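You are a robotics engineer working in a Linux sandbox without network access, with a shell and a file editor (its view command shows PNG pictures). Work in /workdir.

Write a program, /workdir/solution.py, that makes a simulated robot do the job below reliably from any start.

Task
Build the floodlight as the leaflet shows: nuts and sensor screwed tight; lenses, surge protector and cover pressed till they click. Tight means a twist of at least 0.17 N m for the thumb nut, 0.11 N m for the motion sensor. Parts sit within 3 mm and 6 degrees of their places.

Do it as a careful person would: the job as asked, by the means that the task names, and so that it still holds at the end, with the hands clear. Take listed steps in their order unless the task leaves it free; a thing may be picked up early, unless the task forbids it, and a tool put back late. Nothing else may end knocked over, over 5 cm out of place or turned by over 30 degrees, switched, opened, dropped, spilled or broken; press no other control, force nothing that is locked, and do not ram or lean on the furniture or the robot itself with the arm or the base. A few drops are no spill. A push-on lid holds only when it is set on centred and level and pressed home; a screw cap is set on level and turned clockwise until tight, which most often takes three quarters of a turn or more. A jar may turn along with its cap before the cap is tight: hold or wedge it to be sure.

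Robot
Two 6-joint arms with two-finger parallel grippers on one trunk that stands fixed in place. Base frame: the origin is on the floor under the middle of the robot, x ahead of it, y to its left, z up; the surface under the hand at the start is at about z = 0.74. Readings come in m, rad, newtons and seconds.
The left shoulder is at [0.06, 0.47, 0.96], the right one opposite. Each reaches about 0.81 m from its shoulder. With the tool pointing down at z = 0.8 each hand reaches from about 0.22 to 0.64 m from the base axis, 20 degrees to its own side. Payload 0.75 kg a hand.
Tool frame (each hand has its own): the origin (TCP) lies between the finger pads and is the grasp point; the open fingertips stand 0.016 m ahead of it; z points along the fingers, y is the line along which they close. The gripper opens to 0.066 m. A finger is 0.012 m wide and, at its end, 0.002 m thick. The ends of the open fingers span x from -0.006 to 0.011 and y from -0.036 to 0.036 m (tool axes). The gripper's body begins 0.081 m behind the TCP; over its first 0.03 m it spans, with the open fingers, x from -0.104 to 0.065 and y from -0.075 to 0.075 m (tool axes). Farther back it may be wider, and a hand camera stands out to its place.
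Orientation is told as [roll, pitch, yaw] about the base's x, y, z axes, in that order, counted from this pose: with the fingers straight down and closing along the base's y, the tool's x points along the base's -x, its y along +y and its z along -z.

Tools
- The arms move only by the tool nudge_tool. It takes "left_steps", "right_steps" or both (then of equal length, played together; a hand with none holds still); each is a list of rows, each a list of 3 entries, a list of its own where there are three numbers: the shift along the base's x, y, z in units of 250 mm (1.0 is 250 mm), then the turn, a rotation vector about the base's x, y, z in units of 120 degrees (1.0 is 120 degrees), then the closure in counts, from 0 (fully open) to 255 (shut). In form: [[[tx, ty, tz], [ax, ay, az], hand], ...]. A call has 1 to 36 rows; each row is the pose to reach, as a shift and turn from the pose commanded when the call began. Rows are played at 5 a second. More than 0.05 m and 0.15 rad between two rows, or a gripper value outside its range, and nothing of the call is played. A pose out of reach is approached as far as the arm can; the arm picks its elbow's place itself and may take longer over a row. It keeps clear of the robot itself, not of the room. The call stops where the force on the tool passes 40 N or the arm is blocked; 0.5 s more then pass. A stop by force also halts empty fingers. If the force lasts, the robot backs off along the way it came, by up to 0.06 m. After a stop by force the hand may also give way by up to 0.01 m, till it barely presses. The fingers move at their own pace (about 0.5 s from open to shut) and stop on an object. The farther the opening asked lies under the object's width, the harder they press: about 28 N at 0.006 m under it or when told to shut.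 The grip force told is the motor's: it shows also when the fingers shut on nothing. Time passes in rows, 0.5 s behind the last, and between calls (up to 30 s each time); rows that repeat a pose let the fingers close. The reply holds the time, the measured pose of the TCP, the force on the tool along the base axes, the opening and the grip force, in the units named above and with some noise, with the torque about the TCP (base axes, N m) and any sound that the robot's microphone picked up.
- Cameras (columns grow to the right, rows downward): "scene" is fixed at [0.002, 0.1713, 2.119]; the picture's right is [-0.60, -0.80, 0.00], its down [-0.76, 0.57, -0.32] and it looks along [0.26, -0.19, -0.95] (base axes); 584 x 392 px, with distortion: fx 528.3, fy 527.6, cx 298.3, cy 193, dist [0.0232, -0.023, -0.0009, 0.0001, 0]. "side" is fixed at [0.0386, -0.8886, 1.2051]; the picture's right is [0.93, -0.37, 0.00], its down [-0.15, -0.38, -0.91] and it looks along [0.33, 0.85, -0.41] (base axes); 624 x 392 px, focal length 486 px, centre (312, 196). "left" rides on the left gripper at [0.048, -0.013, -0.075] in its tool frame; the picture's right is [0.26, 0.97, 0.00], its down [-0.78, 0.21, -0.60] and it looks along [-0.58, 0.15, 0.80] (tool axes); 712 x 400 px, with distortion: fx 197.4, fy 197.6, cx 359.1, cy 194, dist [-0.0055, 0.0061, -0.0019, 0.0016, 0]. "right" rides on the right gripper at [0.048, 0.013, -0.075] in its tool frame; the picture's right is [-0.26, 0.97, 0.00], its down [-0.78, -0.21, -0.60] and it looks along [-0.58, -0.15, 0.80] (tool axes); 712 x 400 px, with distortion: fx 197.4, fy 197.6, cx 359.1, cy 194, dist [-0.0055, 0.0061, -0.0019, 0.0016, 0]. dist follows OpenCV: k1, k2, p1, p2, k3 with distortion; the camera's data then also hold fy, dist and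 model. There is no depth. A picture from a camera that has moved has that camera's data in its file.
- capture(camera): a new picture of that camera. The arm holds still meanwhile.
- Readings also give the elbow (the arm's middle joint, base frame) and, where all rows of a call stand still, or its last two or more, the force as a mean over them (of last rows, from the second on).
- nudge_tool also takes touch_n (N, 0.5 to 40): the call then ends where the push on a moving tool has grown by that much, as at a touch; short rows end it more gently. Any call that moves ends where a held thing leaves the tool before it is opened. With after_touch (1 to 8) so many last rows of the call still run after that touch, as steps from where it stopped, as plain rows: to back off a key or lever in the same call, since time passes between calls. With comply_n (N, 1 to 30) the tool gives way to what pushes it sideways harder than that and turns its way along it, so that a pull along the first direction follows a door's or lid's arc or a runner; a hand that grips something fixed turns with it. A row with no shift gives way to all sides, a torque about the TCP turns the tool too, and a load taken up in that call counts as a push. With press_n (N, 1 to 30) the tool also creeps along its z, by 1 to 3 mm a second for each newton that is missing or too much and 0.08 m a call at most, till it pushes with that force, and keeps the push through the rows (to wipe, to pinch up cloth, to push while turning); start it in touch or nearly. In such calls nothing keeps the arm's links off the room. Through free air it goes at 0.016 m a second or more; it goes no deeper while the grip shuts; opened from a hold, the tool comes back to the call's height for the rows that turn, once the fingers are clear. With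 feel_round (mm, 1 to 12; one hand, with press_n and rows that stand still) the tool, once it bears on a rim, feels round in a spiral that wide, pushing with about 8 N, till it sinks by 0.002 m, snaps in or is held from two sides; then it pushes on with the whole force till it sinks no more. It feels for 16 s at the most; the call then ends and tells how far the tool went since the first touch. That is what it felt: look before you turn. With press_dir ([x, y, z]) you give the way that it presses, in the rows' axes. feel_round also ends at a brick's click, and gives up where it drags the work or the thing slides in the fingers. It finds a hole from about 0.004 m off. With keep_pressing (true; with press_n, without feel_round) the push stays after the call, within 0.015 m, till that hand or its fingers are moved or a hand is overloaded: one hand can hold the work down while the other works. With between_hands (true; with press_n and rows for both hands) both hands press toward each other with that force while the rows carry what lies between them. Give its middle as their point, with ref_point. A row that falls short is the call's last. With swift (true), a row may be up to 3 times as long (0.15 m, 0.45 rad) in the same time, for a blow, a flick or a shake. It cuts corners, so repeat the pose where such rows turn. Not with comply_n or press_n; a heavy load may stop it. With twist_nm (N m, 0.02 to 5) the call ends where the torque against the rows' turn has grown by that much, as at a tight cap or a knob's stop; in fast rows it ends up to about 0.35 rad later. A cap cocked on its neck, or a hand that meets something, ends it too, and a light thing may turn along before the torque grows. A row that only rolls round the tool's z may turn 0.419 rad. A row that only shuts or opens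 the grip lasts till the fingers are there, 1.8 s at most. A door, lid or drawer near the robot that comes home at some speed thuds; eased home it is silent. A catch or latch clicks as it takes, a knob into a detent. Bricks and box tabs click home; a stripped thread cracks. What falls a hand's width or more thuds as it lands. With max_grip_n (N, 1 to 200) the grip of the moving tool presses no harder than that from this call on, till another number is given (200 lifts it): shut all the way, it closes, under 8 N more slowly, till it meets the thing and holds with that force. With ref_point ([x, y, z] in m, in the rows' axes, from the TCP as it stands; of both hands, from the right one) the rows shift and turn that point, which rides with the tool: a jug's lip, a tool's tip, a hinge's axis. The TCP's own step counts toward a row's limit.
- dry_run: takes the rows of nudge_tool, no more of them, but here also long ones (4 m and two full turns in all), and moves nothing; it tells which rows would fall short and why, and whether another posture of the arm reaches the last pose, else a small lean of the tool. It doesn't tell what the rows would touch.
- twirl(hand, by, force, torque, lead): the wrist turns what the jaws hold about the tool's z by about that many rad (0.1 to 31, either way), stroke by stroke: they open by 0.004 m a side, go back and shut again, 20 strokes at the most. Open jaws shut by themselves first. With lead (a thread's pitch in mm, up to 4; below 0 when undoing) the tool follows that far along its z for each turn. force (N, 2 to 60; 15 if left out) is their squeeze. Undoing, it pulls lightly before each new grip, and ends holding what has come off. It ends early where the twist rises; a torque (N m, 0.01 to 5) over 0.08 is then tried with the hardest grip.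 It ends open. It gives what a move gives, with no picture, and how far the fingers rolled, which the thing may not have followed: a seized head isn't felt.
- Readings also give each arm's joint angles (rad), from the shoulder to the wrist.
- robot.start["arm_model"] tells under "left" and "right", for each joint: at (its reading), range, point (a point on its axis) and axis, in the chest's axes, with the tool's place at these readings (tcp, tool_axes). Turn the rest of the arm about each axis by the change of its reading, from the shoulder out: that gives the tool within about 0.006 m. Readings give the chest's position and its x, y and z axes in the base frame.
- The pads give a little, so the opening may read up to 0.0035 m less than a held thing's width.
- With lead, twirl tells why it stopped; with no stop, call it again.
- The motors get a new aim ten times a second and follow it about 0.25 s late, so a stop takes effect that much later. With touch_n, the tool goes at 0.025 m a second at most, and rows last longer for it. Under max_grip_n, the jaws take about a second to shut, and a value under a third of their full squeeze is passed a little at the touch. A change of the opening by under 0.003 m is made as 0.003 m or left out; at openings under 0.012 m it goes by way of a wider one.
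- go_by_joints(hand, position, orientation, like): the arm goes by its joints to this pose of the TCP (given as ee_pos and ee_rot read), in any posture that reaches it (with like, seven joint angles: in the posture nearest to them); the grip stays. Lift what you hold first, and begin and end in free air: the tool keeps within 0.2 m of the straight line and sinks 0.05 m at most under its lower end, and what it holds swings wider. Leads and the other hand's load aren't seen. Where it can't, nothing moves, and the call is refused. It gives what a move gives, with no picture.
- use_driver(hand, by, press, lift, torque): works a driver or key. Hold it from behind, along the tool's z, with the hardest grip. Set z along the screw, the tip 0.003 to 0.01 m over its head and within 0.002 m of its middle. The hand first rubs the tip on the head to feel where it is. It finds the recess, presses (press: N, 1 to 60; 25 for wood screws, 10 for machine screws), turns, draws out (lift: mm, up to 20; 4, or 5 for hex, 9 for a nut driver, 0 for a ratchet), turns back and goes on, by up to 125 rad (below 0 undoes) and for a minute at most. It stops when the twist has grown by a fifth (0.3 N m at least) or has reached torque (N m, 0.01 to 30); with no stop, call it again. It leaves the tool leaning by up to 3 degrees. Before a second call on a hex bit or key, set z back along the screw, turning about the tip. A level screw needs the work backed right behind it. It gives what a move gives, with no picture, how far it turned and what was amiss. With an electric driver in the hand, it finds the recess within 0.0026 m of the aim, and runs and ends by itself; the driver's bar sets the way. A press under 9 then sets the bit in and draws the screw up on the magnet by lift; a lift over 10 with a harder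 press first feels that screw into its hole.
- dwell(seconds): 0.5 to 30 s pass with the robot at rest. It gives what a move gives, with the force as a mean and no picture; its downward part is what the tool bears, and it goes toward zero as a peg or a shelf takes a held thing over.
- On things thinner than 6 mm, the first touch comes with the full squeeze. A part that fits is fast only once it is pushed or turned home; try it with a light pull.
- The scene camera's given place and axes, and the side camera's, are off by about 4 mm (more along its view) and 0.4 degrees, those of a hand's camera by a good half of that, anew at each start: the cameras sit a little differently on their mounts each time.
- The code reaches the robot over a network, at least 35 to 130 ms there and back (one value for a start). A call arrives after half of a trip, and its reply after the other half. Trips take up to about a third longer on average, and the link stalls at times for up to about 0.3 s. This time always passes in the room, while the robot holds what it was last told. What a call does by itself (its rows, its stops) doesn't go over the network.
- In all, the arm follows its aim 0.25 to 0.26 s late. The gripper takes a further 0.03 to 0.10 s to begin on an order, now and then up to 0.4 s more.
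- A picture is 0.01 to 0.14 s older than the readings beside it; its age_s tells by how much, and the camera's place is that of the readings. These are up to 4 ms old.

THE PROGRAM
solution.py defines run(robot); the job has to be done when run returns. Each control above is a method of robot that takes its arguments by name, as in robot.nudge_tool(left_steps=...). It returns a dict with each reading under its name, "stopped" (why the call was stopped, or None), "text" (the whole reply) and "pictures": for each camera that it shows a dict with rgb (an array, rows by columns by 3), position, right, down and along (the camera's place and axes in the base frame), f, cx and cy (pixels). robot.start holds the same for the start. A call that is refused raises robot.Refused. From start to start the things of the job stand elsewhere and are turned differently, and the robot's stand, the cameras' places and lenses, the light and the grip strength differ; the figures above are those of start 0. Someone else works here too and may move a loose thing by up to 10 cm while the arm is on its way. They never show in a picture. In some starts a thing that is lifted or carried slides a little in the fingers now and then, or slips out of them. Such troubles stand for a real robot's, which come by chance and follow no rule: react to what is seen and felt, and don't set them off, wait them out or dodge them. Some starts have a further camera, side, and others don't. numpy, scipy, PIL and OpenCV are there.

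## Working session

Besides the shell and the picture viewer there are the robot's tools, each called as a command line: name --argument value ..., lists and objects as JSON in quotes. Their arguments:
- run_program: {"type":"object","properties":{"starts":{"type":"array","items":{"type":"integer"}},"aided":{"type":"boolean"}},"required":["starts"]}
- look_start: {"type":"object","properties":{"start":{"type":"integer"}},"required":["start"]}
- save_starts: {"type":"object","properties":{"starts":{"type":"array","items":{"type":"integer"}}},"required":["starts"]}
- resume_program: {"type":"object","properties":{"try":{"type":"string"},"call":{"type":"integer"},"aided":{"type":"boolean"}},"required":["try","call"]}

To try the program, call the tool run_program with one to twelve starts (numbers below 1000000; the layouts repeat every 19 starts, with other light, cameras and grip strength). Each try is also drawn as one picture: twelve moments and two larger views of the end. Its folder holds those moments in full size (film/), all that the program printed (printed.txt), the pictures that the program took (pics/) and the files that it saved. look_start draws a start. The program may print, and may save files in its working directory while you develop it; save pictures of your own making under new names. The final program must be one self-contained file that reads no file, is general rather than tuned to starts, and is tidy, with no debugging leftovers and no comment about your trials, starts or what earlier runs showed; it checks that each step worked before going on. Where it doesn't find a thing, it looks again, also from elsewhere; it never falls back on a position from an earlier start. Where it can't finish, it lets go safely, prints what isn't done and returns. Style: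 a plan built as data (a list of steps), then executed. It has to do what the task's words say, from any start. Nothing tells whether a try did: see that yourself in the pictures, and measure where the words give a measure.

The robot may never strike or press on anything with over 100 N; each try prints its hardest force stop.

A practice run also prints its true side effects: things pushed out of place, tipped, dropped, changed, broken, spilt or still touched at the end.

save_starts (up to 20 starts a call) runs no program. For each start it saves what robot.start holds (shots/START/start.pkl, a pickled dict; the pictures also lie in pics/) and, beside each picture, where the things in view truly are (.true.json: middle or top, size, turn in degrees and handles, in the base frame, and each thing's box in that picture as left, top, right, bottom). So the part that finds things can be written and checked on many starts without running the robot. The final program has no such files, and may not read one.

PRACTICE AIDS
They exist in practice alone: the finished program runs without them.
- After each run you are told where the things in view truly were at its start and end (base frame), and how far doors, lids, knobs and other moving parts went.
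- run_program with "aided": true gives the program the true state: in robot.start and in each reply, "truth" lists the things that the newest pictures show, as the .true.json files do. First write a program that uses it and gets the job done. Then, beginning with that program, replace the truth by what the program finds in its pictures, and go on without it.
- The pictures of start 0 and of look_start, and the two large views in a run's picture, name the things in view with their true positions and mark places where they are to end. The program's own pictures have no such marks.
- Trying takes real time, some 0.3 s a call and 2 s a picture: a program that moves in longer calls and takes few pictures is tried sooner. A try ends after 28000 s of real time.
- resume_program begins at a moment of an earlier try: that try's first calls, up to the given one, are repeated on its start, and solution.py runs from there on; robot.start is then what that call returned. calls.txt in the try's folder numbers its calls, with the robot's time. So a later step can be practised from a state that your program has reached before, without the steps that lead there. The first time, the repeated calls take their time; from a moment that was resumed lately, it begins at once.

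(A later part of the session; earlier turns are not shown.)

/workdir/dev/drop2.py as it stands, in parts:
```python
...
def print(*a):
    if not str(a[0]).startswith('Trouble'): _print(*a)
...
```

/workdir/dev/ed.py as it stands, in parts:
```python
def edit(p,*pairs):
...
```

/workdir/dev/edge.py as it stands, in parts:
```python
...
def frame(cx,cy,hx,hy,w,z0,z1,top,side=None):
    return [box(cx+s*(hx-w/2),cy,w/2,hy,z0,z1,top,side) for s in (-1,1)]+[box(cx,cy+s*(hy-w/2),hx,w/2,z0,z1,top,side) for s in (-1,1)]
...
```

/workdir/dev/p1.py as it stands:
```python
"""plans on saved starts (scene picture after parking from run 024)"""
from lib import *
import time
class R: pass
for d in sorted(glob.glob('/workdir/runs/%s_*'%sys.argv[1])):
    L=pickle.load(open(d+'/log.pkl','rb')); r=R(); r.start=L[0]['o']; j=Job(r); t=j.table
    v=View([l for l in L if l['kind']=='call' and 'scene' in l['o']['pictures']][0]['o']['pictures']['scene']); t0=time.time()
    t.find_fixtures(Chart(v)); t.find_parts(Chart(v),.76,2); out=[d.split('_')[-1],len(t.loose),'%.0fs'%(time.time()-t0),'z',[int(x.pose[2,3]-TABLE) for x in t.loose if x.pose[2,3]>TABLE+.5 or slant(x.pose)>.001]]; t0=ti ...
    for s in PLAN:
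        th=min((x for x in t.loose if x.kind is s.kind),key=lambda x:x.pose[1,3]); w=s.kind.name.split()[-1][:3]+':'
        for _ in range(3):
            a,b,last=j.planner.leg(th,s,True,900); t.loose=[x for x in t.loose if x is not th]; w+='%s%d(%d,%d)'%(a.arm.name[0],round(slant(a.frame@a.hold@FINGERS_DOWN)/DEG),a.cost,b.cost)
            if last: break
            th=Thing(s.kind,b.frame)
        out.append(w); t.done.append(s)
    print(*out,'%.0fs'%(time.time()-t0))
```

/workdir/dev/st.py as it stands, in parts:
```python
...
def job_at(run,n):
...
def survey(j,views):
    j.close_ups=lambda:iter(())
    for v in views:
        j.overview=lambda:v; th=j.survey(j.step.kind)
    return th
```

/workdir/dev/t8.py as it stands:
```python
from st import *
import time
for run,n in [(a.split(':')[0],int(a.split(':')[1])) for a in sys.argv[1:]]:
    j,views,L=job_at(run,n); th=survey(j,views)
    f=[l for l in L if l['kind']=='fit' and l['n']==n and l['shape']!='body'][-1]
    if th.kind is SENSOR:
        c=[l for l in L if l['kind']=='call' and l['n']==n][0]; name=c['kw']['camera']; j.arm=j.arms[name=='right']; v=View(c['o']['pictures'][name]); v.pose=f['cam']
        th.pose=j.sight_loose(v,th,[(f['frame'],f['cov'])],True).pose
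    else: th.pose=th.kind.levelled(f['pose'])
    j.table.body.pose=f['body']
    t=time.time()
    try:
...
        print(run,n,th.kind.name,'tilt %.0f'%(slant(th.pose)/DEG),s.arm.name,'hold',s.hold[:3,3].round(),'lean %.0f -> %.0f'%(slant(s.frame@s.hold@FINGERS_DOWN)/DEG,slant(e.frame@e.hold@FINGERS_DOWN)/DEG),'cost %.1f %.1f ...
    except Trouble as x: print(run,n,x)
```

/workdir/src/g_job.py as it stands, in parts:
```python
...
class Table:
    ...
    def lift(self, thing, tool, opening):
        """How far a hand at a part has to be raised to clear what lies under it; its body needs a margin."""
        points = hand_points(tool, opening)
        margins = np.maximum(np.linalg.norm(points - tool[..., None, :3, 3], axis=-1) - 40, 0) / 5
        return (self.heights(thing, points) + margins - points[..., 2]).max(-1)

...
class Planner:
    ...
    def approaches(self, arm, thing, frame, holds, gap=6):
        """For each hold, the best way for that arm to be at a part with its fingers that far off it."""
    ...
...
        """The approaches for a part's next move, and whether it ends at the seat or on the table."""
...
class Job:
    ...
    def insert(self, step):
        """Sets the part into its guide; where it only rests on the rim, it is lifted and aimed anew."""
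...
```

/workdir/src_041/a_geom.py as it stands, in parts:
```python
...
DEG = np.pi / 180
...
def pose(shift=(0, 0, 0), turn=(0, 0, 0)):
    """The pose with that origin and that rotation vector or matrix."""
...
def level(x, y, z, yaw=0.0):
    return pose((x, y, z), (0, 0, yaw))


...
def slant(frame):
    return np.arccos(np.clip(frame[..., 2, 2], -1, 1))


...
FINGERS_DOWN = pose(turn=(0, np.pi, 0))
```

```bash
cd /workdir/dev && grep -n "BOARD_PRINT" ../src/b_shapes.py && grep -n "angle = 8" ../src/d_arm.py && python3 - <<'EOF'
import sys; sys.path.insert(0,'/workdir/dev')
from ed import edit
edit('g',("GRASP_COST = 14\n","GRASP_COST, HOPELESS = 14, 300\n"),
("        return np.where((gap > -2) & (lift < 13), costs, np.inf)","        return np.where(gap > -2, costs + HOPELESS * (lift > 13), np.inf)"),
('''        return self.approaches(approach.arm, thing, thing.pose, [approach.hold])[0].cost < approach.cost + 20
''','''        cost = self.approaches(approach.arm, thing, thing.pose, [approach.hold])[0].cost
        return abs(cost - approach.cost) < 20 and cost < HOPELESS
'''),
('''    def leg(self, thing, step, free):
''','''    def leg(self, thing, step, free, most_cost):
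'''),
("        if cost > 300:\n","        if cost > most_cost:\n"),
('''        for _ in range(14):
            free =''','''        for visits in range(14):
            free ='''),
("self.planner.leg(thing, step, free)","self.planner.leg(thing, step, free, HOPELESS if visits else 3 * HOPELESS)"))
EOF
sed -i 's/planner.leg(\([a-z]*\),\([a-z.]*\),True)/planner.leg(\1,\2,True,900)/' t8.py p1.py p2.py; grep -n "planner.leg" *.py | cut -c1-140
cat > t9.py <<'EOF'
from st import *
for run,n,tp in [('042_start152',49,(-7,24,30.0,10,1)),('042_start145',49,(-9,5,29.4,17,0)),('042_start145',49,(-14,20,31,22,0)),('042_start145',49,(-4,20,28.5,14.5,0))]:
    j,views,L=job_at(run,n); th=survey(j,views); B=j.table.body.pose
    for k in range(2):
        try:
            s,e,last=j.planner.leg(th,j.step,True,900)
            print(run,'tilt %.0f'%(slant(th.pose)/DEG),s.arm.name,'hold',s.hold[:3,3].round(),'lean %.0f -> %.0f'%(slant(s.frame@s.hold@FINGERS_DOWN)/DEG,slant(e.frame@e.hold@FINGERS_DOWN)/DEG),'cost %.1f %.1f'%(s.cost,e.cost),'lift %.1f'%(j.table.lift(th,s.frame@s.hold,th.kind.size[0]+13)),'to',e.frame[:3,3].round(),last)
        except Trouble as x: print(run,x)
        th.pose=B@level(*tp[:3],tp[4]*DEG)@pose(turn=(0,tp[3]*DEG,0))
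EOF
python3 t9.py; cd ..; python3 dev/res.py 042 | head -4; for s in 141 148 150; do echo == $s; ./lg 042_start$s 0 1 ' mv | st | open |fit |held' | sed -n 7,50p | cut -c1-130; done
```

```text
185:BOARD_PRINT = [Block((x, n * LENS_PITCH), (0.8, 12) if x else (3.5, 3.5), (3, 3.1), COPPER if x else YELLOW)
188:               for details in ([], BOARD_PRINT)]
189:            angle = 8 * max(np.linalg.norm(difference(*pair)[3:]) for pair in zip([start, *middle], [*middle, end]))
p1.py:12:            a,b,last=j.planner.leg(th,s,True,900); t.loose=[x for x in t.loose if x is not th]; w+='%s%d(%d,%d)'%(a.arm.name[0],rou
p2.py:22:            try: a,b,last=j.planner.leg(th,s,True,900)
p3.py:10:        try: a,b,last=j.planner.leg(th,s,True)
t8.py:13:        s,e,last=j.planner.leg(th,j.step,True,900)
042_start152 tilt 9 left hold [-0. -1. 13.] lean 10 -> 4 cost 496.9 6.0 lift 15.8 to [389. -13. 773.] True
042_start152 tilt 10 right hold [-0. -3. 14.] lean 19 -> 16 cost 32.0 8.1 lift 8.7 to [389. -13. 773.] True
042_start145 tilt 16 right hold [-0. -0. 12.] lean 16 -> 0 cost 98.4 4.3 lift 7.0 to [337. -58. 773.] True
042_start145 tilt 17 right hold [-0. -0. 12.] lean 17 -> 0 cost 96.4 4.3 lift 6.6 to [337. -58. 773.] True
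042_start145 tilt 16 right hold [-0. -0. 12.] lean 16 -> 0 cost 98.4 4.3 lift 7.0 to [337. -58. 773.] True
042_start145 tilt 22 right hold [-0. -1. 13.] lean 22 -> 4 cost 103.8 5.1 lift 7.6 to [337. -58. 773.] True
042_start145 tilt 16 right hold [-0. -0. 12.] lean 16 -> 0 cost 98.4 4.3 lift 7.0 to [337. -58. 773.] True
042_start145 tilt 15 right hold [ -0. -60.  12.] lean 15 -> 0 cost 93.2 9.0 lift 6.3 to [ 552. -420.  740.] False
board 12 failed 2 
   146/0:-48,46,33 t0 1 | 147/0:-30,260,16 t0 2 | 149/0:-36,4,50 t0 2 | 151/0:-37,3,50 t0 2 | 152/0:-7,24,26 t10 F7 | 142/0:-26,50,23 t12 1 | 148/0:-6,20,23 t15 2 | 181/0:-94,157,0 t15 1 | 141/0:-9,2,23 t17 3 | 144/0:-20,149,0 t17 1 | 145/0:-9,5,23 t17 F7 | 150/0:-12,11,23 t19 1
plate 10 failed 0 
   141/1:-34,23,36 t0 4 | 142/1:-36,30,36 t0 1 | 147/1:-36,27,36 t0 4 | 148/1:-36,30,36 t0 4 | 149/1:-36,58,36 t0 1 | 150/1:-21,317,16 t0 1 | 151/1:-36,24,36 t0 4 | 181/1:-89,195,0 t10 1 | 144/1:-6,134,0 t16 1 | 146/1:-30,145,0 t17 1
== 141
 49 87.5 TROUBLE the left arm has dropped it
 55 96.7 LANDED ([-9, 2, 23], 17)
 55 96.7 SURVEY 13 of 13 [] body [420.9 -14.2 -0.2] []
 55 96.7 PICK diode board [418. -11. 768.] tilt 14 right lean 19 yaw 90.00 cost 101.71
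 57 107.5 found 0.81 [411.3 -12.5 768.5] slant 0 true [0.5 0.4 1. 17. -90. ]
 57 107.5 PICK diode board [411. -13. 768.] tilt 0 right lean 8 yaw 89.79 cost 127.12
 59 113.9 found 0.71 [411.3 -18.8 776.5] slant 22 true [-0. 6.7 -6.9 17. -90. ]
 59 113.9 PICK diode board [411. -19. 777.] tilt 22 right lean 31 yaw 89.74 cost 35.30
 61 120.1 found 0.87 [409.7 -6.6 795.3] slant 22 true [1.8 -5.9 -25.7 17. -90. ]
 61 120.1 PICK diode board [410. -7. 795.] tilt 22 left lean 28 yaw 266.77 cost 9.19
 65 134.3 found 0.83 [407.1 -21.9 801.9] slant 24 true [4.5 10.2 -32.3 17. -90. ]
 65 134.3 PICK diode board [407. -22. 802.] tilt 24 right lean 24 yaw 93.76 cost 7.09
 69 146.8 found 0.88 [408.5 -3.6 799.4] slant 23 true [3. -9. -29.7 17. -90. ]
 69 146.8 PICK diode board [409. -4. 799.] tilt 23 left lean 26 yaw 265.78 cost 8.91
 73 162.7 found 0.85 [407.3 -19.4 801.5] slant 23 true [4.2 7.7 -31.9 17. -90. ]
 73 162.7 PICK diode board [407. -19. 802.] tilt 23 right lean 23 yaw 93.37 cost 8.23
 77 178.3 found 0.86 [407.1 -44.1 822.8] slant 18 true [4.4 31.7 -53.2 17. -90. ]
 77 178.3 PICK diode board [407. -44. 823.] tilt 18 right lean 17 yaw 87.54 cost 5.44
 79 185.4 found 0.77 [403.2 -73.8 839.4] slant 0 true [8.7 61.7 -69.9 17. -90. ]
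 79 185.4 PICK diode board [403. -74. 839.] tilt 0 right lean 0 yaw 89.79 cost 1.74
 81 188.7 found 0.61 [396.7 -81.9 850.5] slant 17 true [15.5 69.5 -80.9 17. -90. ]
 81 188.7 PICK diode board [397. -82. 850.] tilt 17 right lean 13 yaw 89.85 cost 5.38
 83 192.0 found 0.49 [391.2 -47.3 844.3] slant 18 true [20.9 34.8 -74.8 17. -90. ]
 83 192.0 PICK diode board [391. -47. 844.] tilt 18 right lean 11 yaw 86.33 cost 5.29
 85 196.3 found 0.68 [395.6 -31.6 827.1] slant 23 true [16.8 19.1 -57.5 17. -90. ]
 85 196.3 PICK diode board [396. -32. 827.] tilt 23 right lean 23 yaw 88.71 cost 6.54
 87 204.1 found 0.67 [384.7 -11.3 850.8] slant 33 true [27. -1.7 -81.1 17. -90. ]
 87 204.1 PICK diode board [385. -11. 851.] tilt 33 left lean 41 yaw 256.17 cost 10.76
 91 220.9 TROUBLE the diode board isn't where it was seen
 94 228.3 SURVEY 13 of 13 [] body [420.8 -14.5 -0.1] []
 94 228.3 PICK diode board [418. -11. 768.] tilt 14 right lean 19 yaw 90.00 cost 101.13
 96 241.6 found 0.82 [411.3 -12.7 768.3] slant 0 true [0.6 0.5 1.2 17. -90. ]
 96 241.6 PICK diode board [411. -13. 768.] tilt 0 right lean 4 yaw 89.75 cost 128.60
 98 249.9 found 0.75 [411.6 -12.1 771.9] slant 19 true [-0.2 -0.1 -2.3 17. -90. ]
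 98 249.9 PICK diode board [412. -12. 772.] tilt 19 right lean 29 yaw 89.57 cost 24.93
 100 257.2 found 0.90 [408.8 -6.4 790.6] slant 20 true [2.7 -6.1 -21. 17. -90. ]
 100 257.2 PICK diode board [409. -6. 791.] tilt 20 left lean 30 yaw 266.80 cost 9.01
 104 274.0 found 0.68 [409.7 -8.7 773. ] slant 19 true [1.7 -3.5 -3.4 17. -90. ]
 104 274.0 PICK diode board [410. -9. 773.] tilt 19 right lean 29 yaw 89.67 cost 22.17
 108 290.6 found 0.76 [411. -7.9 765.5] slant 0 true [0.9 -4.3 4. 17. -90. ]
 108 290.6 PICK diode board [411. -8. 766.] tilt 0 right lean 4 yaw 89.74 cost 143.64
 110 299.1 found 0.73 [411.7 -12.1 770.8] slant 19 true [-0.3 -0. -1.2 17. -90. ]
 110 299.1 PICK diode board [412. -12. 771.] tilt 19 right lean 29 yaw 89.69 cost 100.10
 112 307.2 found 0.83 [410. -11.6 769.6] slant 0 true [1.9 -0.6 -0.1 17. -90. ]
== 148
 43 80.3 TROUBLE the left arm has dropped it
 49 89.5 LANDED ([-6, 20, 23], 15)
 49 89.5 SURVEY 13 of 13 [] body [427.5 91.1 0.1] []
 49 89.5 PICK diode board [426. 111. 771.] tilt 6 left lean 7 yaw 270.00 cost 30.49
 51 100.4 found 0.80 [413.5 118.6 823.5] slant 24 true [7.7 -7. -53.9 15. -91. ]
 51 100.4 PICK diode board [414. 119. 824.] tilt 24 left lean 14 yaw -85.90 cost 5.64
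 53 103.5 found 0.69 [413.5 108. 836.1] slant 31 true [7.9 3.8 -66.4 15. -91. ]
 53 103.5 PICK diode board [414. 108. 836.] tilt 31 left lean 9 yaw -84.75 cost 3.57
 55 106.4 found 0.69 [407.6 105.9 833.3] slant 31 true [13.9 5.9 -63.6 15. -91. ]
 57 109.4 found 0.78 [404.1 104.9 832.3] slant 30 true [17.4 7. -62.6 15. -91. ]
 65 118.3 TROUBLE the diode board isn't in the fingers
 68 123.3 SURVEY 13 of 13 [] body [426.7 90.7 0.1] []
 68 123.3 PICK diode board [425. 111. 771.] tilt 6 left lean 7 yaw 270.00 cost 30.37
 70 136.8 found 0.78 [419.8 110.8 768.2] slant 15 true [1.3 0.3 1.3 15. -91. ]
 70 136.8 PICK diode board [420. 111. 768.] tilt 15 left lean 16 yaw 269.47 cost 99.66
 72 143.0 found 0.84 [419.4 110.3 768.3] slant 0 true [2.1 0.8 1.2 15. -91. ]
 72 143.0 PICK diode board [419. 110. 768.] tilt 0 left lean 0 yaw 269.52 cost 125.30
 74 150.0 found 0.81 [420. 110.9 771. ] slant 18 true [1.1 0.2 -1.4 15. -91. ]
 74 150.0 PICK diode board [420. 111. 771.] tilt 18 left lean 18 yaw 269.66 cost 20.36
 76 156.4 found 0.76 [419.5 111.1 769.9] slant 14 true [1.7 -0. -0.3 15. -91. ]
 78 159.9 found 0.97 [420.2 110.4 769.2] slant 15 true [1. 0.7 0.3 15. -91. ]
 90 169.6 LEFT 10.63
 96 174.9 LEFT 7.51
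 115 191.7 LEFT 1.34
 119 195.5 DONE diode board true [-0.7 0.9 0. 0. -90. ]
 119 195.5 RESULT 0 board ([-6, 20, 23], 15) ok 2
== 150
 43 81.3 TROUBLE the left arm has dropped it
 49 90.6 LANDED ([-12, 11, 23], 19)
 49 90.6 SURVEY 13 of 13 [] body [423.2 -6.9 0.6] []
 49 90.6 PICK diode board [413. 3. 769.] tilt 17 right lean 28 yaw 90.00 cost 106.25
 51 100.9 found 0.72 [409.5 3.3 771.1] slant 19 true [1.2 0.8 -0.5 19. -90. ]
 53 103.8 found 0.99 [409.8 4.3 770.9] slant 19 true [1. -0.2 -0.3 19. -90. ]
 59 109.1 LEFT 7.25
 64 114.1 LEFT 5.36
 79 128.8 LEFT 1.95
 83 132.6 DONE diode board true [-0.5 -0.5 0. 0. -90. ]
 83 132.6 RESULT 0 board ([-12, 11, 23], 19) ok 1
```

```bash
cd /workdir && ls && wc -l src/*.py && cat build.py
```

```text
build.py
dev
final_038.py
layouts.txt
lg
pics
runs
shots
solution.py
src
src_028
src_030
src_031
src_037
src_041
start0
v
  112 src/a_geom.py
  207 src/b_shapes.py
  149 src/c_vision.py
  295 src/d_arm.py
  128 src/e_plan.py
  106 src/f_chart.py
  703 src/g_job.py
 1700 total
"""build.py [final] | [until=N] [from=RUN:STEP] [extra=FILE]"""
import sys,glob,pickle
o=dict((a.split('=')+[1])[:2] for a in sys.argv[1:])
s=''.join(open(f).read() for f in sorted(glob.glob('/workdir/src/*.py')))
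if 'final' not in o:
    res=None
    if 'from' in o:
        run,step=o['from'].split(':'); d=glob.glob(f'/workdir/runs/{run}*')[0]
        L=pickle.load(open(d+'/log.pkl','rb')); off=int(open(d+'/calls.txt').read().strip().split('\n')[-1].split()[0])-max(l.get('n',0) for l in L)
        l=[l for l in L if l['kind']=='state' and l['step']==int(step)][0]; res=pickle.dumps(l['state']); print('resume',d,'at call',l['n']+off)
    s+=open('/workdir/dev/hooks.py').read()+f"RESUME={res!r}\nUNTIL={o.get('until',99)}\nONLY=[{o.get('only','')}]\n"
    if 'extra' in o: s+=open(o['extra']).read()
open('/workdir/solution.py','w').write(s); compile(s,'s','exec')
```

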